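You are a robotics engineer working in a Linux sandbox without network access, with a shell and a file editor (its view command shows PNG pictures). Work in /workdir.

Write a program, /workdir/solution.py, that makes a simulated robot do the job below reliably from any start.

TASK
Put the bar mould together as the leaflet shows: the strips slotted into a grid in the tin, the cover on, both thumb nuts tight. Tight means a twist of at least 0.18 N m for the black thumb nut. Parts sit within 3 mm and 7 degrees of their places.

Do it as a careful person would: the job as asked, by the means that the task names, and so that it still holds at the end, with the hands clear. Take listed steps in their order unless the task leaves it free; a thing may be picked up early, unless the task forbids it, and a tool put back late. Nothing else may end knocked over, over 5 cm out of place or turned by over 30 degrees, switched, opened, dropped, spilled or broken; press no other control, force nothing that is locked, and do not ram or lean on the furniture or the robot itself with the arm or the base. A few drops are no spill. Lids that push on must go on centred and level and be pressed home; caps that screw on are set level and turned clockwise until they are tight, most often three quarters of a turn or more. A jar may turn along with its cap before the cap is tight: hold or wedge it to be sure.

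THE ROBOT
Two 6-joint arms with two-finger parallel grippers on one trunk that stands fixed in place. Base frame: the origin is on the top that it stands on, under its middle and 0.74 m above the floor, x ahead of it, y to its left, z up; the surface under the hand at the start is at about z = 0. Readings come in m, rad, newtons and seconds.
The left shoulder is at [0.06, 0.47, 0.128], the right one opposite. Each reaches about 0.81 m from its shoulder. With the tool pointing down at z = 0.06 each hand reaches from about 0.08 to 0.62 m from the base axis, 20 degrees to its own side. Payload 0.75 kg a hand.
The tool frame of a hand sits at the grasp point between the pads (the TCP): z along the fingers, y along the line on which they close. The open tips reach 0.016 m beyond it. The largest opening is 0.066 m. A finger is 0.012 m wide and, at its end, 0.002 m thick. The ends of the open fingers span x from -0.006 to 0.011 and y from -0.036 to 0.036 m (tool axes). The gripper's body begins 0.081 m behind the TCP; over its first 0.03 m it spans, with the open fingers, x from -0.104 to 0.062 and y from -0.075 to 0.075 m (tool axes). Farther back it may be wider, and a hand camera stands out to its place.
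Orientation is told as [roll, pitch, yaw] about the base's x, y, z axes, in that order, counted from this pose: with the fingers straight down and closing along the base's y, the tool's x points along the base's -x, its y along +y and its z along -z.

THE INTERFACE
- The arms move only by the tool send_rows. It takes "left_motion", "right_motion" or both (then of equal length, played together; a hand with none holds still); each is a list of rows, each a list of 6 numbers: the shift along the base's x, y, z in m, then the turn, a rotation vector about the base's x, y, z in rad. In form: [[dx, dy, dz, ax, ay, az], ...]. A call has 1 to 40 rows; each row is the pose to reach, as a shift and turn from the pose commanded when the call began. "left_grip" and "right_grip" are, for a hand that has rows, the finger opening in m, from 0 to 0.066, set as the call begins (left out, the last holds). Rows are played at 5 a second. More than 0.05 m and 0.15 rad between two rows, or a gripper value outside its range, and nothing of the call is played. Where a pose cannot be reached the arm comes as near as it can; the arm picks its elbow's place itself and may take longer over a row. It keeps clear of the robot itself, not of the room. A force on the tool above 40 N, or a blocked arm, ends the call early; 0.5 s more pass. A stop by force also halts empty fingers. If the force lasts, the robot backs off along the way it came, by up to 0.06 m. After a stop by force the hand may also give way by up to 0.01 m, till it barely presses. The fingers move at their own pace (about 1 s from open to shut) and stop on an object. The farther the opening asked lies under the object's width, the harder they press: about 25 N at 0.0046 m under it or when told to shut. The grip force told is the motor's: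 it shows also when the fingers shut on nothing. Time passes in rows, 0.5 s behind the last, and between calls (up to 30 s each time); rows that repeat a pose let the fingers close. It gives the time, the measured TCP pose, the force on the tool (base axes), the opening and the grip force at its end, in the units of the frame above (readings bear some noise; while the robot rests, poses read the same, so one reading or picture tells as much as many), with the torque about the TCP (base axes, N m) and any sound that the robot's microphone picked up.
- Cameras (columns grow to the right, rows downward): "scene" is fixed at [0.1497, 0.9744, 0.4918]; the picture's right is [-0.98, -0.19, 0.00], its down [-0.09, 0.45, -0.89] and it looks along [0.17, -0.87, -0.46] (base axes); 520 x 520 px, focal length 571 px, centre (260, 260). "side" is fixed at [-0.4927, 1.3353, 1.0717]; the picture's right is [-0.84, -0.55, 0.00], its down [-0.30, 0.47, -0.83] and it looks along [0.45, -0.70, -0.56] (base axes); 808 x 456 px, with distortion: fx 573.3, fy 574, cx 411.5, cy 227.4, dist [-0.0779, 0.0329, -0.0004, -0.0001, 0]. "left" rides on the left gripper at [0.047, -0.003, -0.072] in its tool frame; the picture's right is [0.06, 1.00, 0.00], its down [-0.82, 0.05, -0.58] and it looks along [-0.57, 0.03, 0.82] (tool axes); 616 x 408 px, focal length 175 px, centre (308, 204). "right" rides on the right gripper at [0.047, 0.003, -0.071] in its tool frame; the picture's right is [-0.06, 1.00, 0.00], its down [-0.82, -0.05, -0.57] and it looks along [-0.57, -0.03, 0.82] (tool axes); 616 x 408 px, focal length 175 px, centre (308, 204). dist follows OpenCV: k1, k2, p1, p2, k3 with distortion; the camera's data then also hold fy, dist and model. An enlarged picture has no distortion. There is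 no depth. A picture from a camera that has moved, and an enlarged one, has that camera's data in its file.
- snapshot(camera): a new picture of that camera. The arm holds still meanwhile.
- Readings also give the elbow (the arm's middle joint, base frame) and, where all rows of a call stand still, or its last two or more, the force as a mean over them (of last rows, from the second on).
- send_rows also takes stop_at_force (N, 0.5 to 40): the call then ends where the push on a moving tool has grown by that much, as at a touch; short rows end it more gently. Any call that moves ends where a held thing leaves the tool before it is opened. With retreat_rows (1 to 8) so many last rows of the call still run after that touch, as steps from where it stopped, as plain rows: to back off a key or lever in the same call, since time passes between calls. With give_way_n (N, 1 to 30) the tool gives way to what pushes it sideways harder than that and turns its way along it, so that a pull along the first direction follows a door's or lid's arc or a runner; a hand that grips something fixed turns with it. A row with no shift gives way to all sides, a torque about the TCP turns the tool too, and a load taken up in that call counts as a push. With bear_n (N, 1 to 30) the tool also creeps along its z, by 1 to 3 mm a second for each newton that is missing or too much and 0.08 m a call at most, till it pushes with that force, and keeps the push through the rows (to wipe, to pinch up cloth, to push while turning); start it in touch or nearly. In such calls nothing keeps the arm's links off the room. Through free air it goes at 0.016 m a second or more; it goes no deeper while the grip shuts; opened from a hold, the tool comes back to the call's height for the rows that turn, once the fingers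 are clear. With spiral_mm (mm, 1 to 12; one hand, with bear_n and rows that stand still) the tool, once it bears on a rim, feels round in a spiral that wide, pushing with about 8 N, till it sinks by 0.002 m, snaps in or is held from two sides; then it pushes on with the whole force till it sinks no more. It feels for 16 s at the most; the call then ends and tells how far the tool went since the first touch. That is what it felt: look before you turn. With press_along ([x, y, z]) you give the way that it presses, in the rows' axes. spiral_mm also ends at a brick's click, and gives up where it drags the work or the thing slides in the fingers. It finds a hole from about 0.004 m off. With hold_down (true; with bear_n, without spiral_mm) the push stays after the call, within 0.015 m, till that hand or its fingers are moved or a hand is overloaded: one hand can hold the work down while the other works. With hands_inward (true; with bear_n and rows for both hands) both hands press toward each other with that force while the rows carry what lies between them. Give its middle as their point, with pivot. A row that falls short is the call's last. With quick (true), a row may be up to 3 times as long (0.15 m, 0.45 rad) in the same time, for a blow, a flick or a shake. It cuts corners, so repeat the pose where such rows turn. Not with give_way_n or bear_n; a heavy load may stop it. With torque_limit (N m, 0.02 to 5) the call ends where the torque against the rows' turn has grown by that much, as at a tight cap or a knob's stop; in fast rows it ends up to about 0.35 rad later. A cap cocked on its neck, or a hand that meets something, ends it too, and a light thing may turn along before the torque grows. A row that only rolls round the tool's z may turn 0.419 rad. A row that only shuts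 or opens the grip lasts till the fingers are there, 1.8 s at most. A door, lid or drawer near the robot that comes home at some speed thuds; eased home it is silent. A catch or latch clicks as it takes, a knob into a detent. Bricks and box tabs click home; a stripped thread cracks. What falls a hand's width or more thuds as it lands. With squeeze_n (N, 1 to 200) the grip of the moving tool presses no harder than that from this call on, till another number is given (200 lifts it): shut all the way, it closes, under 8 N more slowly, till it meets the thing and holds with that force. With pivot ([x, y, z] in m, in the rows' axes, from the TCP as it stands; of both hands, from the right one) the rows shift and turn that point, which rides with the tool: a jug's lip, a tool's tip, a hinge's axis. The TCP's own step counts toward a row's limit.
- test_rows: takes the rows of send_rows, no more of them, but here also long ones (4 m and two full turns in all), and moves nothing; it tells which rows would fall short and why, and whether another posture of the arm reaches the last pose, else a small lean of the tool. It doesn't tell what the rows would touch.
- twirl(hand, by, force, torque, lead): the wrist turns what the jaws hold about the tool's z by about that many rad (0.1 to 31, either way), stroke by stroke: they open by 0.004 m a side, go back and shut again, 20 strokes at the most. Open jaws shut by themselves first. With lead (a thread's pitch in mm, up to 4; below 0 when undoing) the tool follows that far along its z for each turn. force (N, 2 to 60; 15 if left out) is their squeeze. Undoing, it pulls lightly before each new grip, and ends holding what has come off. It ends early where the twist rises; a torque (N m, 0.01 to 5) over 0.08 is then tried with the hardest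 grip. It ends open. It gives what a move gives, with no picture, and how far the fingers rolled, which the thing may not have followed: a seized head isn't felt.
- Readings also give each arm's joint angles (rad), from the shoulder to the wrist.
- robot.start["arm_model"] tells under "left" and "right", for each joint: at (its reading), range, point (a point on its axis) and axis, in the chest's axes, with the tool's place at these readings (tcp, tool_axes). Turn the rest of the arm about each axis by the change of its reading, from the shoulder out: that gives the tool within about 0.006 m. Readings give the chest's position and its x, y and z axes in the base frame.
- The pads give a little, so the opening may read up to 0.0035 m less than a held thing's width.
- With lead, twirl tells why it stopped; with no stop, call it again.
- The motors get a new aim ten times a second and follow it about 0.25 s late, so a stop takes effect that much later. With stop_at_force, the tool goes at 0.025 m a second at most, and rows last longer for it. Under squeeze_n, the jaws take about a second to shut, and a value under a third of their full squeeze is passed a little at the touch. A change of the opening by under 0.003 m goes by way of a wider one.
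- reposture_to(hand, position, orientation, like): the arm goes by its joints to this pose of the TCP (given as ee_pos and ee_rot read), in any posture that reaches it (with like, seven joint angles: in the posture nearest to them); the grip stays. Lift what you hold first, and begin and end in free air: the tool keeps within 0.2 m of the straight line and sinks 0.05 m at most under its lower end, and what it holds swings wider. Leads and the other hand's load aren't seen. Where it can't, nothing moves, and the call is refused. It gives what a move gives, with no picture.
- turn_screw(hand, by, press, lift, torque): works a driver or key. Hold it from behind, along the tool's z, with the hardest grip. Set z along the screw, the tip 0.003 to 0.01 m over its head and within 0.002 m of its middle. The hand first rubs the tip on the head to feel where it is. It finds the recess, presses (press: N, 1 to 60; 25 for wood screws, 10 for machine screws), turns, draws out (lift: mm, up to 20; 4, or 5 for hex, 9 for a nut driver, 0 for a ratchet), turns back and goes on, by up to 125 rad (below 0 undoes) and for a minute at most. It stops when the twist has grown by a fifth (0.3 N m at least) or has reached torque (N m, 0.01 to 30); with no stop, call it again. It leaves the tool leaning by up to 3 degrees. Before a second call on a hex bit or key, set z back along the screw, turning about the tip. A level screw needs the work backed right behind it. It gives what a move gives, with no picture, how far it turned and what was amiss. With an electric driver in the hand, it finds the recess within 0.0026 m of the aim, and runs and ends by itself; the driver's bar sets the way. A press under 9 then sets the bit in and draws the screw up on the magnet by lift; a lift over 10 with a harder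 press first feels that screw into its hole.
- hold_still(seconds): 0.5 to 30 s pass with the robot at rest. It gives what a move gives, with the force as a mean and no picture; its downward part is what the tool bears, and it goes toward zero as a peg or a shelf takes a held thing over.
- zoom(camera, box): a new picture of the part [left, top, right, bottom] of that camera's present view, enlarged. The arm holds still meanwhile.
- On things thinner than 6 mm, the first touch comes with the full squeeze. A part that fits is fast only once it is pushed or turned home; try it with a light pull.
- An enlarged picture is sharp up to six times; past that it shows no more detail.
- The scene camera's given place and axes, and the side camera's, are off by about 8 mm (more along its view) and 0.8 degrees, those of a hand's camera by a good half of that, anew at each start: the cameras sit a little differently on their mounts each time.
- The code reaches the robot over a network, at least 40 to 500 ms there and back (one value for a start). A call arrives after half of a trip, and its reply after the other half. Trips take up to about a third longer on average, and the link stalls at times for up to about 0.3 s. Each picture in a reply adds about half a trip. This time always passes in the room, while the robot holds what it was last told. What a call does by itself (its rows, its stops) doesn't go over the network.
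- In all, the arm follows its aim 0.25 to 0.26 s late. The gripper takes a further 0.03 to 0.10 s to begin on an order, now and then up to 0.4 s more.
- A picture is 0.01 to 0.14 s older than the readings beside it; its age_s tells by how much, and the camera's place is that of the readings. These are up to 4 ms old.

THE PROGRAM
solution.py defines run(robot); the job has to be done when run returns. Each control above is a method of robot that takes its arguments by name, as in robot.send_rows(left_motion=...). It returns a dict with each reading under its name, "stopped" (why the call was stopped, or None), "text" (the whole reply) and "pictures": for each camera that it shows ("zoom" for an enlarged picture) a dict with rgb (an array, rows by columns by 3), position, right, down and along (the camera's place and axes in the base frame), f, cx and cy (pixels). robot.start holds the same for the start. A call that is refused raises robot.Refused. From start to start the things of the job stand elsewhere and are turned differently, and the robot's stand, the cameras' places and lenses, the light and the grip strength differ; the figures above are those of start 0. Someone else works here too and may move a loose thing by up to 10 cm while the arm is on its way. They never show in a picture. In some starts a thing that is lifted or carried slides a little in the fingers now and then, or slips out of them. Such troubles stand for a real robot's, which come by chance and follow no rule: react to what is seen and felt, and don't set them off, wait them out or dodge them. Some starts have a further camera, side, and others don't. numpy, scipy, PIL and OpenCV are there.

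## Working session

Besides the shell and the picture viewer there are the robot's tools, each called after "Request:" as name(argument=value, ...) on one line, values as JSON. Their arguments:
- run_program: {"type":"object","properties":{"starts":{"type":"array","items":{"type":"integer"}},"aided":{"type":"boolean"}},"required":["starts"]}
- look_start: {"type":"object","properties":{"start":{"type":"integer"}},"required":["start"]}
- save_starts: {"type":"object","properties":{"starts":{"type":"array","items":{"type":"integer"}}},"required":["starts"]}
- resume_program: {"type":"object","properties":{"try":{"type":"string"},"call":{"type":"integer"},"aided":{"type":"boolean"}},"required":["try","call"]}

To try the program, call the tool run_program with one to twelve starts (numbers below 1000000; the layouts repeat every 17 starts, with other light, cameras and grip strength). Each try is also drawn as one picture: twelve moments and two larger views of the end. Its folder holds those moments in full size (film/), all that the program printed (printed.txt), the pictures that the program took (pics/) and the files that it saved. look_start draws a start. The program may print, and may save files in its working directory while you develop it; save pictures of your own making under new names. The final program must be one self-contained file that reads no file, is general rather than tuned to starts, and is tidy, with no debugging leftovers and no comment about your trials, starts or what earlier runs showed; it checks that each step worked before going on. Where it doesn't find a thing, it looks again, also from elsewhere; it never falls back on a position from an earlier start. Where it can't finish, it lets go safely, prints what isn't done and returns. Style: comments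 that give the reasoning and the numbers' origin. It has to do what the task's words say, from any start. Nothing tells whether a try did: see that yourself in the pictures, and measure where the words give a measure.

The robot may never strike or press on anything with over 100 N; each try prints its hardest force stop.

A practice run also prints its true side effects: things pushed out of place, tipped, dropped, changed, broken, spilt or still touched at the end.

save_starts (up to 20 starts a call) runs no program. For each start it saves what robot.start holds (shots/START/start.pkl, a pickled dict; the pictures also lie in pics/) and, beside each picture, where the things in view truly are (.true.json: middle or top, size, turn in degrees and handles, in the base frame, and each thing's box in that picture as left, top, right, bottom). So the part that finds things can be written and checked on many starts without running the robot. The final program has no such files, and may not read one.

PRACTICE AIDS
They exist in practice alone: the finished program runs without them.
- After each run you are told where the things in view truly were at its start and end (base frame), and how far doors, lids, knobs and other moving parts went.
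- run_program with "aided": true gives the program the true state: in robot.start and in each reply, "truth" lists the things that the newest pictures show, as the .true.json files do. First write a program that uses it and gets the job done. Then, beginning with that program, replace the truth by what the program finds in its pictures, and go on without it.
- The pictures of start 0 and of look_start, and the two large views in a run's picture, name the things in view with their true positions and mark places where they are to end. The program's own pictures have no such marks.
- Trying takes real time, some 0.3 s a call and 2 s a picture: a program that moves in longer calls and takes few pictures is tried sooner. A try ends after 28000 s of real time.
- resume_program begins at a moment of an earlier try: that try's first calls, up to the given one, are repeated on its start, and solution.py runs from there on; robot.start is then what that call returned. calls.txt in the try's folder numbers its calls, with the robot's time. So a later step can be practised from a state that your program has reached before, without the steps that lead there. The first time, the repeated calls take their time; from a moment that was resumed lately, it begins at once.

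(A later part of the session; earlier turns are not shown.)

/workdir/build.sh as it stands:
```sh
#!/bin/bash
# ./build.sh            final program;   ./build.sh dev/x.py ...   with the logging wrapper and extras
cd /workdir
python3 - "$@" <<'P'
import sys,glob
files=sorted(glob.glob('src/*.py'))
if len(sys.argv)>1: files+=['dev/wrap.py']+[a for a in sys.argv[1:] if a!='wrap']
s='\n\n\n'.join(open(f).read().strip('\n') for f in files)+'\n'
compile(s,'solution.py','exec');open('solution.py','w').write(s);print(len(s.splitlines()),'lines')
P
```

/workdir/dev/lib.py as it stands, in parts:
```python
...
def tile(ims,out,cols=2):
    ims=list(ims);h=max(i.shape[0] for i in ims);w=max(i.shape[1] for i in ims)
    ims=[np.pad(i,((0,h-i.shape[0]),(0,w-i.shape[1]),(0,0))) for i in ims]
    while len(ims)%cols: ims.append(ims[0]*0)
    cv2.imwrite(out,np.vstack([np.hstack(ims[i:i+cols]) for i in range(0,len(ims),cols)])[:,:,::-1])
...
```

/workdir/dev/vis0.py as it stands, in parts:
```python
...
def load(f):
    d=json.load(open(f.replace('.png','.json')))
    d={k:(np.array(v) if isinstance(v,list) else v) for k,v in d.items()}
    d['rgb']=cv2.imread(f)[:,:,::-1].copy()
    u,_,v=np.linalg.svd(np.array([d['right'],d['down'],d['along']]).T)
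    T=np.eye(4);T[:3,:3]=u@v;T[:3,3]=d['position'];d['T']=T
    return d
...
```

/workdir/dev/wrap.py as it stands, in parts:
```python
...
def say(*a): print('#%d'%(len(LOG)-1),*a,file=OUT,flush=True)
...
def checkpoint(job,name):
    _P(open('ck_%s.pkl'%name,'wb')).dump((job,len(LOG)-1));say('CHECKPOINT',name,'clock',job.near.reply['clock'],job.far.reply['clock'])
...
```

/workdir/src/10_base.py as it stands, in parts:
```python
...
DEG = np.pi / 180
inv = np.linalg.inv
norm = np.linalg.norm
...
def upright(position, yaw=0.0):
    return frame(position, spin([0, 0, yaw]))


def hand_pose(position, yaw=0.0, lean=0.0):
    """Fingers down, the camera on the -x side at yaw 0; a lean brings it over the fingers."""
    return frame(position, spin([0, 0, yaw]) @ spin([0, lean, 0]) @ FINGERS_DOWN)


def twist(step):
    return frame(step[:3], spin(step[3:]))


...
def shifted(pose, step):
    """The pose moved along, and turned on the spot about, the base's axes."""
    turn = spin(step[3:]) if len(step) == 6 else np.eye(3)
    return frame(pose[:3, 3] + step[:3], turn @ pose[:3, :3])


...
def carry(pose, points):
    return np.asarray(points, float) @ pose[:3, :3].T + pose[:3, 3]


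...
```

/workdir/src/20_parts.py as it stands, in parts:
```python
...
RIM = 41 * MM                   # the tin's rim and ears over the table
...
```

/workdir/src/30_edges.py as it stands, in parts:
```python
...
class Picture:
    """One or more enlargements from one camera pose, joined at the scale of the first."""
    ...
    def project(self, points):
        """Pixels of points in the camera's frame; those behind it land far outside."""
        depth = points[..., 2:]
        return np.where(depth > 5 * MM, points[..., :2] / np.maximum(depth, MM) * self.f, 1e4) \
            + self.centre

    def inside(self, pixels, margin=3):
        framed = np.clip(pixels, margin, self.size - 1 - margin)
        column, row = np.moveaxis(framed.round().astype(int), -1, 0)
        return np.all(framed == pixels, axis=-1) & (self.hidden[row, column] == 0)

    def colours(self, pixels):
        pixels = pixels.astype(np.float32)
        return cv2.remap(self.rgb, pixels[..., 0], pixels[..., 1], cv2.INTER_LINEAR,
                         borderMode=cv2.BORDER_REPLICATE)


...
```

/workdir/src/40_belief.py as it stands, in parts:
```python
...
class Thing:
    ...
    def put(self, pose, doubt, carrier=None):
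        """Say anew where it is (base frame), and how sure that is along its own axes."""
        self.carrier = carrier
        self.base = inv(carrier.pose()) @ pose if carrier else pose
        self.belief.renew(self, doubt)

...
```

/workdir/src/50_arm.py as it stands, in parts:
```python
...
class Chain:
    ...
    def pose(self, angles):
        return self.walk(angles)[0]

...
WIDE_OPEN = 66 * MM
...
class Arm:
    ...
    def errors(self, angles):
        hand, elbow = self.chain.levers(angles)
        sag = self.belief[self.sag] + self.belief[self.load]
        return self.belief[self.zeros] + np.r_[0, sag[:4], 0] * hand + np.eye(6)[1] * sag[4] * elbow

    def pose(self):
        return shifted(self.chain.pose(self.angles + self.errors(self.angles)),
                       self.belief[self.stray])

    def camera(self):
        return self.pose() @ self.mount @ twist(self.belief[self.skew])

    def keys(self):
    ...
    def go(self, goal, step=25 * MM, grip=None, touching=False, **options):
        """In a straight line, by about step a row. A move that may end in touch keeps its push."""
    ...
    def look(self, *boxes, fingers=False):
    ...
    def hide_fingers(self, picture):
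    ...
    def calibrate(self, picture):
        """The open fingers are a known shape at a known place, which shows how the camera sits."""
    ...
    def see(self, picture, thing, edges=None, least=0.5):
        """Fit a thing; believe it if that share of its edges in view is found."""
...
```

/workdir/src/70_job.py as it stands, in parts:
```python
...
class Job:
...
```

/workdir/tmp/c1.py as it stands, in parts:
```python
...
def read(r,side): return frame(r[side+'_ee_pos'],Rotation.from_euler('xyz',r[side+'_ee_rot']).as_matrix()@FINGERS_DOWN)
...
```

Request:
resume_program(try="017_start2", call=135, aided=true)

```text
start 2: the program ran to its end; ended at 376 s after 34 calls; force stops 0; side effects: bm nut0 is still touched; picture: runs/018_start2/film.png
truly, at the start (base frame, m): long slotted strip middle [0.241, 0.4, 0.019], turned -90.0 degrees; long slotted strip middle [0.277, 0.4, 0.019], turned -90.0 degrees; long slotted strip middle [0.313, 0.4, 0.019], turned -90.0 degrees; short slotted strip middle [0.349, 0.4, 0.019], turned -90.0 degrees; short slotted strip middle [0.385, 0.4, 0.019], turned -90.0 degrees; short slotted strip middle [0.421, 0.4, 0.019], turned -90.0 degrees; short slotted strip middle [0.457, 0.4, 0.019], turned -90.0 degrees; short slotted strip middle [0.493, 0.4, 0.019], turned -90.0 degrees; bar mould cover middle [0.308, -0.135, 0.016], turned -1.0 degrees; black thumb nut middle [0.251, 0.202, 0.008], turned -87.0 degrees; black thumb nut middle [0.191, 0.079, 0.008], turned 57.0 degrees; thin guide pillar middle [0.437, -0.37, 0.054], turned -90.0 degrees; dark punch middle [0.367, -0.37, 0.032], turned -90.0 degrees; thick guide pillar middle [0.437, -0.31, 0.054], turned -90.0 degrees; brass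 stop pin middle [0.302, -0.37, 0.019], turned -90.0 degrees; dark punch middle [0.367, -0.31, 0.032], turned -90.0 degrees
truly, at the end (base frame, m): long slotted strip middle [0.241, 0.4, 0.019], turned -90.0 degrees; long slotted strip middle [0.277, 0.4, 0.019], turned -90.0 degrees; long slotted strip middle [0.313, 0.4, 0.019], turned -90.0 degrees; short slotted strip middle [0.349, 0.4, 0.019], turned -90.0 degrees; short slotted strip middle [0.385, 0.4, 0.019], turned -90.0 degrees; short slotted strip middle [0.421, 0.4, 0.019], turned -90.0 degrees; short slotted strip middle [0.457, 0.4, 0.019], turned -90.0 degrees; short slotted strip middle [0.493, 0.4, 0.019], turned -90.0 degrees; bar mould cover middle [0.367, 0.135, 0.058], turned 90.0 degrees; black thumb nut middle [0.367, 0.248, 0.052], turned -129.0 degrees; black thumb nut middle [0.191, 0.079, 0.008], turned 57.0 degrees; bar mould tin middle [0.367, 0.134, 0.032], turned -90.0 degrees; dark punch middle [0.367, -0.37, 0.032], turned -90.0 degrees; dark punch middle [0.367, -0.31, 0.032], turned -90.0 degrees; brass stop pin middle [0.302, -0.37, 0.019], turned -90.0 degrees; brass stop pin middle [0.302, -0.31, 0.019], turned -90.0 degrees
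calls 35 real 100
```

```bash
cd /workdir; cut -c1-300 runs/018_start2/trace.txt | grep -v '0.191, 0.079' | grep -v ' go l' | sed 's/the commanded pose is now the measured one//'
```

```text
#1 roll stop None w 0.0661 0.0 [-1.4, 0.6, 1.2] [0.11, 0.11, -0.02] hand [-3.18 -1.21 19.27] q6 2.84 282.0
#2 shut stop None w 0.0252 12.4 [0.4, 0.2, 0.2] [0.2, -0.15, -0.05] hand [-1.08  0.53 18.88] q6 2.84 285.2
#3 roll stop None w 0.025 15.7 [-3.6, 2.7, 1.4] [0.13, 0.03, 0.09] hand [-1.52  0.61 18.67] q6 -2.83 289.7
#5    truth black thumb nut [0.366, 0.249, 0.053] -91.0 0 [0.045, 0.061]
#6 roll stop None w 0.0359 0.1 [5.7, -5.6, 3.5] [0.03, 0.17, -0.01] hand [-2.11 -4.18 18.28] q6 2.83 295.7
#7 shut stop None w 0.0254 12.7 [-1.4, -0.8, 0.9] [-0.2, -0.3, -0.04] hand [ 0.05 -1.31 17.8 ] q6 2.83 297.5
#8 roll stop None w 0.0255 12.9 [-0.2, 1.1, -0.5] [0.04, -0.2, 0.01] hand [ 0.55  0.57 18.39] q6 -2.84 304.0
#10    truth black thumb nut [0.366, 0.249, 0.053] -52.0 0 [0.045, 0.061]
#11 roll stop None w 0.0361 0.1 [-2.1, 1.2, 0.3] [-0.05, -0.04, 0.0] hand [-2.77 -2.77 18.33] q6 2.84 310.0
#12 shut stop None w 0.0251 13.1 [0.6, 0.8, 3.0] [-0.09, 0.11, 0.0] hand [-0.52 -0.45 18.28] q6 2.85 311.8
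#13 STOPPED send_rows stopped in row 8 (left hand): the torque grew by the amount asked; 
#13 roll stop stopped in row 8 (left hand): the torque grew by the amount asked;  w 0.0227 13.6 [-2.6, 2.2, -0.3] [-0.1, 0.17, -0.11] hand [-8.76 -1.2  17.79] q6 0.94 314.6
#14 held stop None w 0.0225 13.2 [-0.3, 0.0, 0.2] [0.1, 0.03, -0.09] hand [-8.98 -1.55 17.8 ] q6 0.94 316.3
#15    truth black thumb nut [0.368, 0.25, 0.052] -121.0 0 [0.044, 0.06]
#15 CHECKPOINT down clock 316.3 131.5
#16 open stop None w 0.0355 0.0 [0.2, 0.6, 2.1] [0.16, 0.13, -0.04] hand [-8.54 -0.22 18.39] q6 0.95 317.8
#17 roll stop None w 0.0355 0.0 [-4.9, 1.0, -1.2] [-0.09, -0.17, 0.02] hand [-11.54  -5.15  18.52] q6 1.50 318.9
#18 shut stop None w 0.0218 33.3 [-1.8, -0.4, 0.5] [-0.26, -0.26, -0.02] hand [-8.43 -5.57 19.94] q6 1.50 320.1
#19    truth black thumb nut [0.366, 0.25, 0.052] -120.0 0 [0.044, 0.06]
#20 roll stop None w 0.0215 33.1 [2.7, -4.0, -0.1] [-0.01, -0.03, -0.07] hand [-8.34 -5.67 20.07] q6 1.49 321.7
#21 roll stop None w 0.0215 33.2 [1.5, -2.9, 1.9] [-0.13, -0.23, -0.02] hand [-8.58 -5.57 19.89] q6 1.48 323.1
#22    truth black thumb nut [0.366, 0.25, 0.052] -120.0 0 [0.044, 0.06]
#23 roll stop None w 0.0212 32.5 [0.0, -2.0, 4.4] [-0.07, -0.27, 0.06] hand [-8.9  -5.92 19.89] q6 1.46 324.8
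#24 roll stop None w 0.021 32.9 [0.6, -3.2, 2.7] [-0.04, -0.2, 0.1] hand [-9.1  -5.92 19.84] q6 1.45 326.1
#25 roll stop None w 0.0207 32.9 [-0.4, -2.5, 3.5] [-0.06, -0.24, 0.05] hand [-9.38 -5.86 19.85] q6 1.42 327.4
#26    truth black thumb nut [0.366, 0.25, 0.052] -121.0 0 [0.044, 0.06]
#27 roll stop None w 0.0203 32.9 [-3.9, 0.0, 1.3] [-0.14, -0.29, 0.12] hand [-9.43 -5.96 19.75] q6 1.40 329.1
#28 roll stop None w 0.0205 33.4 [-1.2, -1.7, 2.8] [-0.05, -0.24, 0.13] hand [-9.48 -5.96 19.75] q6 1.39 330.5
#29 roll stop None w 0.0205 32.2 [-4.1, 0.6, 1.6] [-0.13, -0.32, 0.2] hand [-9.64 -5.84 19.76] q6 1.38 331.8
#30    truth black thumb nut [0.366, 0.25, 0.052] -121.0 0 [0.044, 0.06]
#32    truth black thumb nut [0.366, 0.25, 0.052] -121.0 0 [0.044, 0.06]
#32 open stop None w 0.0364 0.1 [-1.1, 0.5, 0.3] [0.1, 0.02, 0.01] hand [-9.59 -5.64 19.86] q6 1.38 333.7
#33 STOPPED twirl the grip shut on nothing
#33 TEXT twirl fingers rolled: 1.501 | strokes: 2
#33 twirl stop the grip shut on nothing w 0.0133 33.0 [-2.3, 1.7, 2.2] [-0.15, -0.16, 0.08] hand [-8.9  14.75 17.22] q6 -0.48 375.7
#34    truth black thumb nut [0.367, 0.248, 0.052] -129.0 0 [0.044, 0.06]
```

```bash
cd /workdir
python3 - <<'E'
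p='src/50_arm.py';s=open(p).read()
s=s.replace('''    def pose(self):
        return shifted(self.chain.pose(self.angles + self.errors(self.angles)),
                       self.belief[self.stray])

    def camera(self):
        return self.pose() @ self.mount @ twist(self.belief[self.skew])
''','''    def pose(self, angles=None):
        angles = self.angles if angles is None else angles
        return shifted(self.chain.pose(angles + self.errors(angles)), self.belief[self.stray])

    def camera(self, angles=None):
        return self.pose(angles) @ self.mount @ twist(self.belief[self.skew])
''')
open(p,'w').write(s)
E
cat > dev/e13.py <<'E'
def experiment(robot):
    job=Job(robot);A,R,B,tin=job.near,job.far,job.belief,job.tin;views=[]
    st=sorted([t for t in robot.start['truth'] if 'slotted' in t['name']],key=lambda t:t['centre'][0])
    x0=min(t['centre'][0] for t in st if 'long' in t['name']);y0=st[0]['centre'][1]
    C=np.array([x0+.126,y0-.265,0])
    def view(arm,pose,cal=False,see=True):
        arm.go(pose,grip=WIDE_OPEN,step=.04);p=arm.look(fingers=True)
        if cal: say('cal',arm.calibrate(p))
        arm.hide_fingers(p);before=arm.camera()
        if see: arm.see(p,tin)
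        views.append(dict(side=arm.side,angles=arm.angles,other=(R if arm is A else A).angles,rgb=p.rgb.astype(np.uint8),hidden=p.hidden,f=p.f,centre=p.centre,before=before,truth=robot.truth))
    tin.put(upright(C+[0,0,RIM],np.pi/2),[.003,.003,.0005,.001,.001,.01])
    R.go(hand_pose([.3,-.42,.25]),step=.04)
    view(A,hand_pose([.3,.2,.25],-90*DEG,15*DEG),cal=True)
    view(A,hand_pose(C+[-.01,0,.15]))
    view(A,hand_pose([.3,.5,.25],-90*DEG,15*DEG))
    view(A,hand_pose([.25,.35,.25],0,35*DEG))
    view(A,hand_pose([.28,.08,.25],-90*DEG,0*DEG))
    A.go(hand_pose([.3,.42,.25]),step=.04)
    view(R,hand_pose([.28,-.08,.25],90*DEG,0*DEG),cal=True)
    view(R,hand_pose([.3,-.2,.25],90*DEG,15*DEG))
    job.views=views;job.C=C;job.truth0=robot.start['truth'];checkpoint(job,'survey')
E
./build.sh dev/aid.py dev/e13.py
```

```text
914 lines
```

Request:
run_program(starts=[102,103,104,105,106,107,108,109,110], aided=true)

```text
start 102: the program ran to its end; ended at 41 s after 16 calls; force stops 0; side effects: none; picture: runs/019_start102/film.png
truly, at the start (base frame, m): long slotted strip middle [0.241, 0.45, 0.019], turned -90.0 degrees; long slotted strip middle [0.277, 0.45, 0.019], turned -90.0 degrees; long slotted strip middle [0.313, 0.45, 0.019], turned -90.0 degrees; short slotted strip middle [0.349, 0.45, 0.019], turned -90.0 degrees; short slotted strip middle [0.385, 0.45, 0.019], turned -90.0 degrees; short slotted strip middle [0.421, 0.45, 0.019], turned -90.0 degrees; short slotted strip middle [0.457, 0.45, 0.019], turned -90.0 degrees; short slotted strip middle [0.493, 0.45, 0.019], turned -90.0 degrees; bar mould cover middle [0.232, -0.113, 0.016], turned 164.0 degrees; black thumb nut middle [0.21, 0.03, 0.008], turned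 109.0 degrees; black thumb nut middle [0.487, 0.105, 0.008], turned 39.0 degrees; silver stripper bar middle [0.452, -0.545, 0.016], turned -90.0 degrees; thin guide pillar middle [0.437, -0.32, 0.054], turned -90.0 degrees; dark punch middle [0.367, -0.32, 0.032], turned -90.0 degrees; blue punch plate middle [0.512, -0.545, 0.017], turned -90.0 degrees; round die middle [0.247, -0.47, 0.014], turned -90.0 degrees
truly, at the end (base frame, m): long slotted strip middle [0.241, 0.45, 0.019], turned -90.0 degrees; long slotted strip middle [0.277, 0.45, 0.019], turned -90.0 degrees; long slotted strip middle [0.313, 0.45, 0.019], turned -90.0 degrees; short slotted strip middle [0.349, 0.45, 0.019], turned -90.0 degrees; short slotted strip middle [0.385, 0.45, 0.019], turned -90.0 degrees; short slotted strip middle [0.421, 0.45, 0.019], turned -90.0 degrees; short slotted strip middle [0.457, 0.45, 0.019], turned -90.0 degrees; short slotted strip middle [0.493, 0.45, 0.019], turned -90.0 degrees; bar mould cover middle [0.232, -0.113, 0.016], turned 164.0 degrees; black thumb nut middle [0.21, 0.03, 0.008], turned 109.0 degrees; black thumb nut middle [0.487, 0.105, 0.008], turned 39.0 degrees; dark punch middle [0.367, -0.26, 0.032], turned -90.0 degrees; brass stop pin middle [0.302, -0.26, 0.019], turned -90.0 degrees; thick guide pillar middle [0.437, -0.26, 0.054], turned -90.0 degrees; dark punch middle [0.367, -0.32, 0.032], turned -90.0 degrees; brass stop pin middle [0.302, -0.32, 0.019], turned -90.0 degrees
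calls 17 real 22

start 103: the program ran to its end; ended at 46 s after 16 calls; force stops 0; side effects: none; picture: runs/019_start103/film.png
truly, at the start (base frame, m): long slotted strip middle [0.241, 0.45, 0.019], turned -90.0 degrees; long slotted strip middle [0.277, 0.45, 0.019], turned -90.0 degrees; long slotted strip middle [0.313, 0.45, 0.019], turned -90.0 degrees; short slotted strip middle [0.349, 0.45, 0.019], turned -90.0 degrees; short slotted strip middle [0.385, 0.45, 0.019], turned -90.0 degrees; short slotted strip middle [0.421, 0.45, 0.019], turned -90.0 degrees; short slotted strip middle [0.457, 0.45, 0.019], turned -90.0 degrees; short slotted strip middle [0.493, 0.45, 0.019], turned -90.0 degrees; bar mould cover middle [0.37, -0.118, 0.016], turned 173.0 degrees; black thumb nut middle [0.161, 0.216, 0.008], turned -145.0 degrees; black thumb nut middle [0.496, 0.137, 0.008], turned 48.0 degrees; silver stripper bar middle [0.452, -0.545, 0.016], turned -90.0 degrees; thin guide pillar middle [0.437, -0.32, 0.054], turned -90.0 degrees; dark punch middle [0.367, -0.32, 0.032], turned -90.0 degrees; blue punch plate middle [0.512, -0.545, 0.017], turned -90.0 degrees; round die middle [0.247, -0.47, 0.014], turned -90.0 degrees
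truly, at the end (base frame, m): long slotted strip middle [0.241, 0.45, 0.019], turned -90.0 degrees; long slotted strip middle [0.277, 0.45, 0.019], turned -90.0 degrees; long slotted strip middle [0.313, 0.45, 0.019], turned -90.0 degrees; short slotted strip middle [0.349, 0.45, 0.019], turned -90.0 degrees; short slotted strip middle [0.385, 0.45, 0.019], turned -90.0 degrees; short slotted strip middle [0.421, 0.45, 0.019], turned -90.0 degrees; short slotted strip middle [0.457, 0.45, 0.019], turned -90.0 degrees; short slotted strip middle [0.493, 0.45, 0.019], turned -90.0 degrees; bar mould cover middle [0.37, -0.118, 0.016], turned 173.0 degrees; black thumb nut middle [0.161, 0.216, 0.008], turned -145.0 degrees; black thumb nut middle [0.496, 0.137, 0.008], turned 48.0 degrees; dark punch middle [0.367, -0.26, 0.032], turned -90.0 degrees; brass stop pin middle [0.302, -0.26, 0.019], turned -90.0 degrees; thick guide pillar middle [0.437, -0.26, 0.054], turned -90.0 degrees; dark punch middle [0.367, -0.32, 0.032], turned -90.0 degrees; brass stop pin middle [0.302, -0.32, 0.019], turned -90.0 degrees
calls 17 real 23

start 104: the program ran to its end; ended at 42 s after 16 calls; force stops 0; side effects: none; picture: runs/019_start104/film.png
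truly, at the start (base frame, m): long slotted strip middle [0.241, 0.4, 0.019], turned -90.0 degrees; long slotted strip middle [0.277, 0.4, 0.019], turned -90.0 degrees; long slotted strip middle [0.313, 0.4, 0.019], turned -90.0 degrees; short slotted strip middle [0.349, 0.4, 0.019], turned -90.0 degrees; short slotted strip middle [0.385, 0.4, 0.019], turned -90.0 degrees; short slotted strip middle [0.421, 0.4, 0.019], turned -90.0 degrees; short slotted strip middle [0.457, 0.4, 0.019], turned -90.0 degrees; short slotted strip middle [0.493, 0.4, 0.019], turned -90.0 degrees; bar mould cover middle [0.308, -0.135, 0.016], turned -1.0 degrees; black thumb nut middle [0.251, 0.202, 0.008], turned -87.0 degrees; black thumb nut middle [0.191, 0.079, 0.008], turned 57.0 degrees; bar mould tin middle [0.367, 0.135, 0.032], turned -90.0 degrees; dark punch middle [0.367, -0.31, 0.032], turned -90.0 degrees; brass stop pin middle [0.302, -0.31, 0.019], turned -90.0 degrees; leaflet middle [0.627, 0.111, 0.133], turned -88.0 degrees; thick guide pillar middle [0.437, -0.31, 0.054], turned -90.0 degrees
truly, at the end (base frame, m): long slotted strip middle [0.241, 0.4, 0.019], turned -90.0 degrees; long slotted strip middle [0.277, 0.4, 0.019], turned -90.0 degrees; long slotted strip middle [0.313, 0.4, 0.019], turned -90.0 degrees; short slotted strip middle [0.349, 0.4, 0.019], turned -90.0 degrees; short slotted strip middle [0.385, 0.4, 0.019], turned -90.0 degrees; short slotted strip middle [0.421, 0.4, 0.019], turned -90.0 degrees; short slotted strip middle [0.457, 0.4, 0.019], turned -90.0 degrees; short slotted strip middle [0.493, 0.4, 0.019], turned -90.0 degrees; bar mould cover middle [0.308, -0.135, 0.016], turned -1.0 degrees; black thumb nut middle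 [0.251, 0.202, 0.008], turned -87.0 degrees; black thumb nut middle [0.191, 0.079, 0.008], turned 57.0 degrees; dark punch middle [0.367, -0.31, 0.032], turned -90.0 degrees; brass stop pin middle [0.302, -0.31, 0.019], turned -90.0 degrees; thick guide pillar middle [0.437, -0.31, 0.054], turned -90.0 degrees; dark punch middle [0.367, -0.37, 0.032], turned -90.0 degrees; brass stop pin middle [0.302, -0.37, 0.019], turned -90.0 degrees
calls 17 real 22

start 105: the program ran to its end; ended at 42 s after 16 calls; force stops 0; side effects: none; picture: runs/019_start105/film.png
truly, at the start (base frame, m): long slotted strip middle [0.241, 0.4, 0.019], turned -90.0 degrees; long slotted strip middle [0.277, 0.4, 0.019], turned -90.0 degrees; long slotted strip middle [0.313, 0.4, 0.019], turned -90.0 degrees; short slotted strip middle [0.349, 0.4, 0.019], turned -90.0 degrees; short slotted strip middle [0.385, 0.4, 0.019], turned -90.0 degrees; short slotted strip middle [0.421, 0.4, 0.019], turned -90.0 degrees; short slotted strip middle [0.457, 0.4, 0.019], turned -90.0 degrees; short slotted strip middle [0.493, 0.4, 0.019], turned -90.0 degrees; bar mould cover middle [0.243, -0.135, 0.016], turned -14.0 degrees; black thumb nut middle [0.194, 0.134, 0.008], turned 177.0 degrees; black thumb nut middle [0.457, -0.128, 0.008], turned 77.0 degrees; bar mould tin middle [0.367, 0.135, 0.032], turned -90.0 degrees; dark punch middle [0.367, -0.31, 0.032], turned -90.0 degrees; brass stop pin middle [0.302, -0.31, 0.019], turned -90.0 degrees; leaflet middle [0.633, 0.093, 0.133], turned -90.0 degrees; thick guide pillar middle [0.437, -0.31, 0.054], turned -90.0 degrees
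truly, at the end (base frame, m): long slotted strip middle [0.241, 0.4, 0.019], turned -90.0 degrees; long slotted strip middle [0.277, 0.4, 0.019], turned -90.0 degrees; long slotted strip middle [0.313, 0.4, 0.019], turned -90.0 degrees; short slotted strip middle [0.349, 0.4, 0.019], turned -90.0 degrees; short slotted strip middle [0.385, 0.4, 0.019], turned -90.0 degrees; short slotted strip middle [0.421, 0.4, 0.019], turned -90.0 degrees; short slotted strip middle [0.457, 0.4, 0.019], turned -90.0 degrees; short slotted strip middle [0.493, 0.4, 0.019], turned -90.0 degrees; bar mould cover middle [0.243, -0.135, 0.016], turned -14.0 degrees; black thumb nut middle [0.194, 0.134, 0.008], turned 177.0 degrees; black thumb nut middle [0.457, -0.128, 0.008], turned 77.0 degrees; dark punch middle [0.367, -0.31, 0.032], turned -90.0 degrees; brass stop pin middle [0.302, -0.31, 0.019], turned -90.0 degrees; thick guide pillar middle [0.437, -0.31, 0.054], turned -90.0 degrees; dark punch middle [0.367, -0.37, 0.032], turned -90.0 degrees; brass stop pin middle [0.302, -0.37, 0.019], turned -90.0 degrees
calls 17 real 24

start 106: the program ran to its end; ended at 42 s after 16 calls; force stops 0; side effects: none; picture: runs/019_start106/film.png
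truly, at the start (base frame, m): long slotted strip middle [0.241, 0.4, 0.019], turned -90.0 degrees; long slotted strip middle [0.277, 0.4, 0.019], turned -90.0 degrees; long slotted strip middle [0.313, 0.4, 0.019], turned -90.0 degrees; short slotted strip middle [0.349, 0.4, 0.019], turned -90.0 degrees; short slotted strip middle [0.385, 0.4, 0.019], turned -90.0 degrees; short slotted strip middle [0.421, 0.4, 0.019], turned -90.0 degrees; short slotted strip middle [0.457, 0.4, 0.019], turned -90.0 degrees; short slotted strip middle [0.493, 0.4, 0.019], turned -90.0 degrees; bar mould cover middle [0.363, -0.156, 0.016], turned 3.0 degrees; black thumb nut middle [0.489, 0.234, 0.008], turned 169.0 degrees; black thumb nut middle [0.422, -0.024, 0.008], turned -166.0 degrees; thin guide pillar middle [0.437, -0.37, 0.054], turned -90.0 degrees; dark punch middle [0.367, -0.37, 0.032], turned -90.0 degrees; thick guide pillar middle [0.437, -0.31, 0.054], turned -90.0 degrees; brass stop pin middle [0.302, -0.37, 0.019], turned -90.0 degrees; dark punch middle [0.367, -0.31, 0.032], turned -90.0 degrees
truly, at the end (base frame, m): long slotted strip middle [0.241, 0.4, 0.019], turned -90.0 degrees; long slotted strip middle [0.277, 0.4, 0.019], turned -90.0 degrees; long slotted strip middle [0.313, 0.4, 0.019], turned -90.0 degrees; short slotted strip middle [0.349, 0.4, 0.019], turned -90.0 degrees; short slotted strip middle [0.385, 0.4, 0.019], turned -90.0 degrees; short slotted strip middle [0.421, 0.4, 0.019], turned -90.0 degrees; short slotted strip middle [0.457, 0.4, 0.019], turned -90.0 degrees; short slotted strip middle [0.493, 0.4, 0.019], turned -90.0 degrees; bar mould cover middle [0.363, -0.156, 0.016], turned 3.0 degrees; black thumb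 nut middle [0.489, 0.234, 0.008], turned 169.0 degrees; black thumb nut middle [0.422, -0.024, 0.008], turned -166.0 degrees; dark punch middle [0.367, -0.31, 0.032], turned -90.0 degrees; brass stop pin middle [0.302, -0.31, 0.019], turned -90.0 degrees; thick guide pillar middle [0.437, -0.31, 0.054], turned -90.0 degrees; dark punch middle [0.367, -0.37, 0.032], turned -90.0 degrees; brass stop pin middle [0.302, -0.37, 0.019], turned -90.0 degrees
calls 17 real 22

start 107: the program ran to its end; ended at 40 s after 16 calls; force stops 0; side effects: none; picture: runs/019_start107/film.png
truly, at the start (base frame, m): long slotted strip middle [0.241, 0.4, 0.019], turned -90.0 degrees; long slotted strip middle [0.277, 0.4, 0.019], turned -90.0 degrees; long slotted strip middle [0.313, 0.4, 0.019], turned -90.0 degrees; short slotted strip middle [0.349, 0.4, 0.019], turned -90.0 degrees; short slotted strip middle [0.385, 0.4, 0.019], turned -90.0 degrees; short slotted strip middle [0.421, 0.4, 0.019], turned -90.0 degrees; short slotted strip middle [0.457, 0.4, 0.019], turned -90.0 degrees; short slotted strip middle [0.493, 0.4, 0.019], turned -90.0 degrees; bar mould cover middle [0.201, -0.153, 0.016], turned 157.0 degrees; black thumb nut middle [0.14, 0.346, 0.008], turned -3.0 degrees; black thumb nut middle [0.228, 0.026, 0.008], turned -42.0 degrees; thin guide pillar middle [0.437, -0.37, 0.054], turned -90.0 degrees; dark punch middle [0.367, -0.37, 0.032], turned -90.0 degrees; thick guide pillar middle [0.437, -0.31, 0.054], turned -90.0 degrees; brass stop pin middle [0.302, -0.37, 0.019], turned -90.0 degrees; dark punch middle [0.367, -0.31, 0.032], turned -90.0 degrees
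truly, at the end (base frame, m): long slotted strip middle [0.241, 0.4, 0.019], turned -90.0 degrees; long slotted strip middle [0.277, 0.4, 0.019], turned -90.0 degrees; long slotted strip middle [0.313, 0.4, 0.019], turned -90.0 degrees; short slotted strip middle [0.349, 0.4, 0.019], turned -90.0 degrees; short slotted strip middle [0.385, 0.4, 0.019], turned -90.0 degrees; short slotted strip middle [0.421, 0.4, 0.019], turned -90.0 degrees; short slotted strip middle [0.457, 0.4, 0.019], turned -90.0 degrees; short slotted strip middle [0.493, 0.4, 0.019], turned -90.0 degrees; bar mould cover middle [0.201, -0.153, 0.016], turned 157.0 degrees; black thumb nut middle [0.14, 0.346, 0.008], turned -3.0 degrees; black thumb nut middle [0.228, 0.026, 0.008], turned -42.0 degrees; dark punch middle [0.367, -0.31, 0.032], turned -90.0 degrees; brass stop pin middle [0.302, -0.31, 0.019], turned -90.0 degrees; thick guide pillar middle [0.437, -0.31, 0.054], turned -90.0 degrees; dark punch middle [0.367, -0.37, 0.032], turned -90.0 degrees; brass stop pin middle [0.302, -0.37, 0.019], turned -90.0 degrees
calls 17 real 22

start 108: the program ran to its end; ended at 40 s after 16 calls; force stops 0; side effects: none; picture: runs/019_start108/film.png
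truly, at the start (base frame, m): long slotted strip middle [0.241, 0.4, 0.019], turned -90.0 degrees; long slotted strip middle [0.277, 0.4, 0.019], turned -90.0 degrees; long slotted strip middle [0.313, 0.4, 0.019], turned -90.0 degrees; short slotted strip middle [0.349, 0.4, 0.019], turned -90.0 degrees; short slotted strip middle [0.385, 0.4, 0.019], turned -90.0 degrees; short slotted strip middle [0.421, 0.4, 0.019], turned -90.0 degrees; short slotted strip middle [0.457, 0.4, 0.019], turned -90.0 degrees; short slotted strip middle [0.493, 0.4, 0.019], turned -90.0 degrees; bar mould cover middle [0.37, -0.169, 0.016], turned -2.0 degrees; black thumb nut middle [0.161, 0.049, 0.008], turned 12.0 degrees; black thumb nut middle [0.444, -0.035, 0.008], turned 174.0 degrees; thin guide pillar middle [0.437, -0.37, 0.054], turned -90.0 degrees; dark punch middle [0.367, -0.37, 0.032], turned -90.0 degrees; thick guide pillar middle [0.437, -0.31, 0.054], turned -90.0 degrees; brass stop pin middle [0.302, -0.37, 0.019], turned -90.0 degrees; dark punch middle [0.367, -0.31, 0.032], turned -90.0 degrees
truly, at the end (base frame, m): long slotted strip middle [0.241, 0.4, 0.019], turned -90.0 degrees; long slotted strip middle [0.277, 0.4, 0.019], turned -90.0 degrees; long slotted strip middle [0.313, 0.4, 0.019], turned -90.0 degrees; short slotted strip middle [0.349, 0.4, 0.019], turned -90.0 degrees; short slotted strip middle [0.385, 0.4, 0.019], turned -90.0 degrees; short slotted strip middle [0.421, 0.4, 0.019], turned -90.0 degrees; short slotted strip middle [0.457, 0.4, 0.019], turned -90.0 degrees; short slotted strip middle [0.493, 0.4, 0.019], turned -90.0 degrees; bar mould cover middle [0.37, -0.169, 0.016], turned -2.0 degrees; black thumb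 nut middle [0.161, 0.049, 0.008], turned 12.0 degrees; black thumb nut middle [0.444, -0.035, 0.008], turned 174.0 degrees; dark punch middle [0.367, -0.31, 0.032], turned -90.0 degrees; brass stop pin middle [0.302, -0.31, 0.019], turned -90.0 degrees; thick guide pillar middle [0.437, -0.31, 0.054], turned -90.0 degrees; dark punch middle [0.367, -0.37, 0.032], turned -90.0 degrees; brass stop pin middle [0.302, -0.37, 0.019], turned -90.0 degrees
calls 17 real 21

start 109: the program ran to its end; ended at 40 s after 16 calls; force stops 0; side effects: none; picture: runs/019_start109/film.png
truly, at the start (base frame, m): long slotted strip middle [0.241, 0.4, 0.019], turned -90.0 degrees; long slotted strip middle [0.277, 0.4, 0.019], turned -90.0 degrees; long slotted strip middle [0.313, 0.4, 0.019], turned -90.0 degrees; short slotted strip middle [0.349, 0.4, 0.019], turned -90.0 degrees; short slotted strip middle [0.385, 0.4, 0.019], turned -90.0 degrees; short slotted strip middle [0.421, 0.4, 0.019], turned -90.0 degrees; short slotted strip middle [0.457, 0.4, 0.019], turned -90.0 degrees; short slotted strip middle [0.493, 0.4, 0.019], turned -90.0 degrees; bar mould cover middle [0.442, -0.158, 0.016], turned 12.0 degrees; black thumb nut middle [0.036, 0.265, 0.008], turned 164.0 degrees; black thumb nut middle [0.233, 0.185, 0.008], turned 3.0 degrees; thin guide pillar middle [0.437, -0.37, 0.054], turned -90.0 degrees; dark punch middle [0.367, -0.37, 0.032], turned -90.0 degrees; thick guide pillar middle [0.437, -0.31, 0.054], turned -90.0 degrees; brass stop pin middle [0.302, -0.37, 0.019], turned -90.0 degrees; dark punch middle [0.367, -0.31, 0.032], turned -90.0 degrees
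truly, at the end (base frame, m): long slotted strip middle [0.241, 0.4, 0.019], turned -90.0 degrees; long slotted strip middle [0.277, 0.4, 0.019], turned -90.0 degrees; long slotted strip middle [0.313, 0.4, 0.019], turned -90.0 degrees; short slotted strip middle [0.349, 0.4, 0.019], turned -90.0 degrees; short slotted strip middle [0.385, 0.4, 0.019], turned -90.0 degrees; short slotted strip middle [0.421, 0.4, 0.019], turned -90.0 degrees; short slotted strip middle [0.457, 0.4, 0.019], turned -90.0 degrees; short slotted strip middle [0.493, 0.4, 0.019], turned -90.0 degrees; bar mould cover middle [0.442, -0.158, 0.016], turned 12.0 degrees; black thumb nut middle [0.036, 0.265, 0.008], turned 164.0 degrees; black thumb nut middle [0.233, 0.185, 0.008], turned 3.0 degrees; dark punch middle [0.367, -0.31, 0.032], turned -90.0 degrees; brass stop pin middle [0.302, -0.31, 0.019], turned -90.0 degrees; thick guide pillar middle [0.437, -0.31, 0.054], turned -90.0 degrees; dark punch middle [0.367, -0.37, 0.032], turned -90.0 degrees; brass stop pin middle [0.302, -0.37, 0.019], turned -90.0 degrees
calls 17 real 23

start 110: the program ran to its end; ended at 40 s after 16 calls; force stops 0; side effects: none; picture: runs/019_start110/film.png
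truly, at the start (base frame, m): long slotted strip middle [0.241, 0.45, 0.019], turned -90.0 degrees; long slotted strip middle [0.277, 0.45, 0.019], turned -90.0 degrees; long slotted strip middle [0.313, 0.45, 0.019], turned -90.0 degrees; short slotted strip middle [0.349, 0.45, 0.019], turned -90.0 degrees; short slotted strip middle [0.385, 0.45, 0.019], turned -90.0 degrees; short slotted strip middle [0.421, 0.45, 0.019], turned -90.0 degrees; short slotted strip middle [0.457, 0.45, 0.019], turned -90.0 degrees; short slotted strip middle [0.493, 0.45, 0.019], turned -90.0 degrees; bar mould cover middle [0.253, -0.098, 0.016], turned -139.0 degrees; black thumb nut middle [0.241, 0.21, 0.008], turned 69.0 degrees; black thumb nut middle [0.481, 0.179, 0.008], turned -52.0 degrees; silver stripper bar middle [0.452, -0.545, 0.016], turned -90.0 degrees; thin guide pillar middle [0.437, -0.32, 0.054], turned -90.0 degrees; dark punch middle [0.367, -0.32, 0.032], turned -90.0 degrees; blue punch plate middle [0.512, -0.545, 0.017], turned -90.0 degrees; round die middle [0.247, -0.47, 0.014], turned -90.0 degrees
truly, at the end (base frame, m): long slotted strip middle [0.241, 0.45, 0.019], turned -90.0 degrees; long slotted strip middle [0.277, 0.45, 0.019], turned -90.0 degrees; long slotted strip middle [0.313, 0.45, 0.019], turned -90.0 degrees; short slotted strip middle [0.349, 0.45, 0.019], turned -90.0 degrees; short slotted strip middle [0.385, 0.45, 0.019], turned -90.0 degrees; short slotted strip middle [0.421, 0.45, 0.019], turned -90.0 degrees; short slotted strip middle [0.457, 0.45, 0.019], turned -90.0 degrees; short slotted strip middle [0.493, 0.45, 0.019], turned -90.0 degrees; bar mould cover middle [0.253, -0.098, 0.016], turned -139.0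 degrees; black thumb nut middle [0.241, 0.21, 0.008], turned 69.0 degrees; black thumb nut middle [0.481, 0.179, 0.008], turned -52.0 degrees; dark punch middle [0.367, -0.26, 0.032], turned -90.0 degrees; brass stop pin middle [0.302, -0.26, 0.019], turned -90.0 degrees; dark punch middle [0.367, -0.32, 0.032], turned -90.0 degrees; thick guide pillar middle [0.437, -0.26, 0.054], turned -90.0 degrees; brass stop pin middle [0.302, -0.32, 0.019], turned -90.0 degrees
calls 17 real 23
```

```bash
cd /workdir
cat >> dev/lib.py <<'E'
def restore(path,robot=None):
    class U(pickle.Unpickler):
        def persistent_load(s,i): return robot if i=='robot' else globals()[i]
    return U(open(path,'rb')).load()[0]
def aspicture(v):
    p=Picture.__new__(Picture);p.rgb=v['rgb'].astype(np.float32);p.hidden=v['hidden'].copy();p.f=v['f'];p.centre=v['centre'];p.size=np.array(p.rgb.shape[1::-1]);return p
E
cat > tmp/m1.py <<'E'
import sys; sys.path.insert(0,'dev')
from lib import *
ims=[]
X,Y=np.meshgrid(np.arange(.7,-.1,-.002),np.arange(.72,-.45,-.002),indexing='ij')
for n in (103,107,109):
    job=restore('runs/019_start%d/ck_survey.pkl'%n)
    out=np.zeros(X.shape+(3,),np.float32)
    for v in job.views:
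        arm=job.near if v['side']=='left' else job.far;p=aspicture(v);cam=arm.camera(v['angles'])
        P=np.stack([X,Y,X*0+.008],-1);px=p.project(carry(inv(cam),P))
        ok=p.inside(px)&(norm((P-cam[:3,3])[...,:2],axis=-1)<cam[2,3]*1.0)
        out[ok]=p.colours(px)[ok]
    ims.append(out.astype(np.uint8))
    r,g,b=np.moveaxis(cv2.GaussianBlur(out,(0,0),1)+12,-1,0)
    f=np.stack([np.log(r/b)/.6,(np.log(g/b)-np.log(r/g)+.15)/.4,np.log(r/b)*0],-1)
    ims.append((np.clip(f,0,1)*255).astype(np.uint8))
tile(ims[::2]+ims[1::2],'tmp/a.png',3)
E
python3 tmp/m1.py
```

```text
(no output)
```

View /workdir/tmp/a.png

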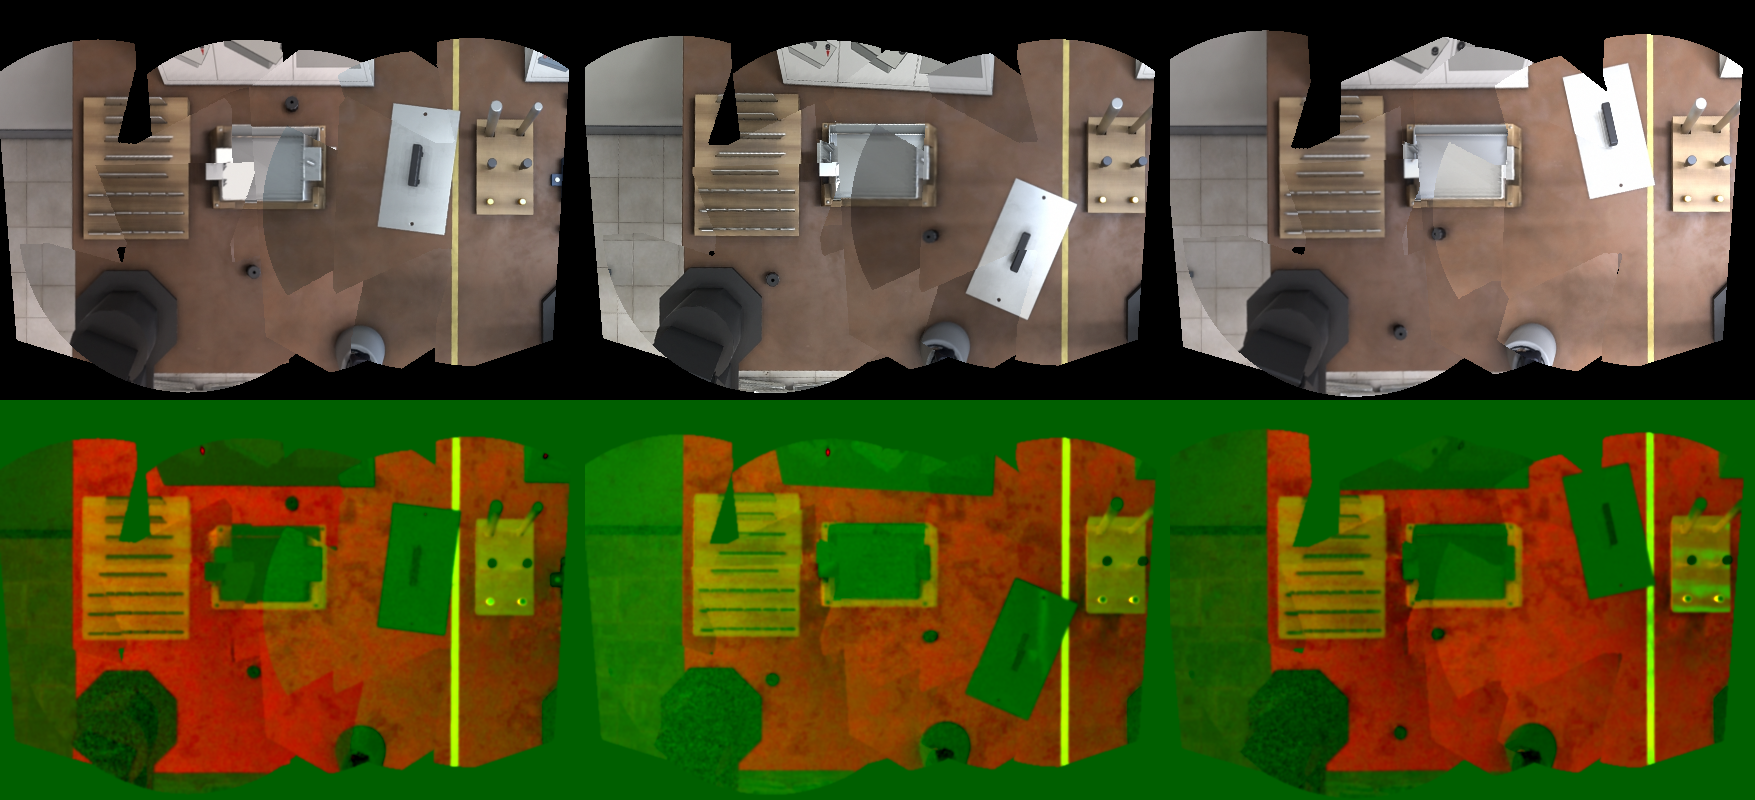

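```bash
cd /workdir; cat > tmp/m2.py <<'E'
import sys; sys.path.insert(0,'dev')
from lib import *
np.set_printoptions(precision=2)
rng=np.random.default_rng(0)
for n in range(102,111):
    job=restore('runs/019_start%d/ck_survey.pkl'%n);C=job.C
    cv=[t for t in job.truth0 if 'cover' in t['name']][0]
    reg=dict(table=np.r_[np.c_[rng.uniform(.07,.13,300),rng.uniform(-.2,.22,300),np.zeros(300)],np.c_[rng.uniform(.465,.52,100),rng.uniform(.02,.07,100),np.zeros(100)]],
      wood=np.c_[C[0]+rng.uniform(0,.13,200),C[1]+.265+rng.choice([-1,1],200)*rng.uniform(.085,.1,200),np.full(200,.016)],
      metal=np.r_[C+np.c_[rng.uniform(-.04,.04,200),rng.uniform(-.07,.07,200),np.full(200,.02)],carry(upright(cv['centre'],cv['yaw']*DEG),np.c_[rng.uniform(-.11,.11,200),rng.choice([-1,1],200)*rng.uniform(.035,.05,200),np.full(200,-.014)])])
    for side in('left','right'):
      o='%d %s'%(n,side[0])
      for k,P in reg.items():
        c=[]
        for v in job.views:
            if v['side']!=side: continue
            arm=job.near if side=='left' else job.far;p=aspicture(v);p.rgb=cv2.GaussianBlur(p.rgb,(0,0),1.2);cam=arm.camera(v['angles']);px=p.project(carry(inv(cam),P))
            ok=p.inside(px)&(norm((P-cam[:3,3])[...,:2],axis=-1)<cam[2,3]*1.0);c.append(p.colours(px[None])[0][ok])
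        c=np.vstack(c)
        if len(c)<30: continue
        r,g,b=(c+12).T;o+=' %s %s %s'%(k[0],np.percentile(np.log(r/b),[3,50,97]),np.percentile(np.log(g/b)-np.log(r/g),[3,97]))
      print(o)
E
python3 tmp/m2.py
```

```text
102 l t [0.29 0.43 0.48] [-0.12 -0.07] w [0.39 0.49 0.53] [0.02 0.09] m [0.02 0.05 0.07] [-0.03  0.02]
102 r t [-0.04  0.32  0.44] [-0.07  0.32] m [-0.07 -0.05 -0.  ] [0.   0.04]
103 l t [0.26 0.38 0.45] [-0.14 -0.09] w [0.38 0.45 0.48] [-0.    0.06] m [-0.    0.01  0.03] [-0.03  0.  ]
103 r t [0.26 0.3  0.44] [-0.07  0.35] m [-0.1  -0.08 -0.03] [0.01 0.03]
104 l t [0.31 0.39 0.43] [-0.13 -0.08] w [0.35 0.44 0.48] [-0.01  0.07] m [-0.02 -0.01  0.03] [-0.03 -0.01]
104 r t [0.35 0.4  0.48] [-0.1  -0.04] m [-0.01  0.01  0.05] [-0.01  0.03]
105 l t [0.33 0.4  0.45] [-0.12 -0.08] w [0.37 0.44 0.5 ] [0.   0.08] m [0.01 0.02 0.05] [-0.03  0.01]
105 r t [-0.03  0.34  0.42] [-0.08  0.02] m [-0.07 -0.02  0.01] [0.   0.04]
106 l t [0.31 0.39 0.45] [-0.13 -0.08] w [0.34 0.43 0.49] [-0.08  0.07] m [-0.    0.01  0.04] [-0.03  0.  ]
106 r t [0.33 0.38 0.44] [-0.1  -0.05] m [-0.02 -0.    0.02] [-0.01  0.02]
107 l t [0.22 0.3  0.35] [-0.08 -0.03] w [0.29 0.36 0.41] [0.04 0.11] m [-0.11 -0.05  0.  ] [-0.    0.04]
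107 r t [-0.06  0.26  0.38] [-0.09  0.01] m [-0.1  -0.03 -0.  ] [-0.01  0.04]
108 l t [0.33 0.42 0.47] [-0.12 -0.06] w [0.38 0.48 0.52] [-0.05  0.08] m [-0.    0.04  0.06] [-0.01  0.  ]
108 r t [0.34 0.43 0.51] [-0.11 -0.05] m [0.02 0.05 0.06] [-0.02 -0.  ]
109 l t [0.23 0.3  0.36] [-0.13 -0.09] w [0.27 0.35 0.42] [0.01 0.07] m [-0.1  -0.05 -0.01] [-0.03  0.01]
109 r t [0.3  0.36 0.41] [-0.12 -0.07] m [-0.    0.    0.02] [-0.    0.01]
110 l t [0.22 0.35 0.41] [-0.1  -0.05] w [0.37 0.43 0.46] [0.03 0.09] m [-0.01 -0.01  0.01] [-0.    0.02]
110 r t [0.25 0.3  0.39] [-0.09  0.22] m [-0.09 -0.07 -0.05] [-0.    0.01]
```

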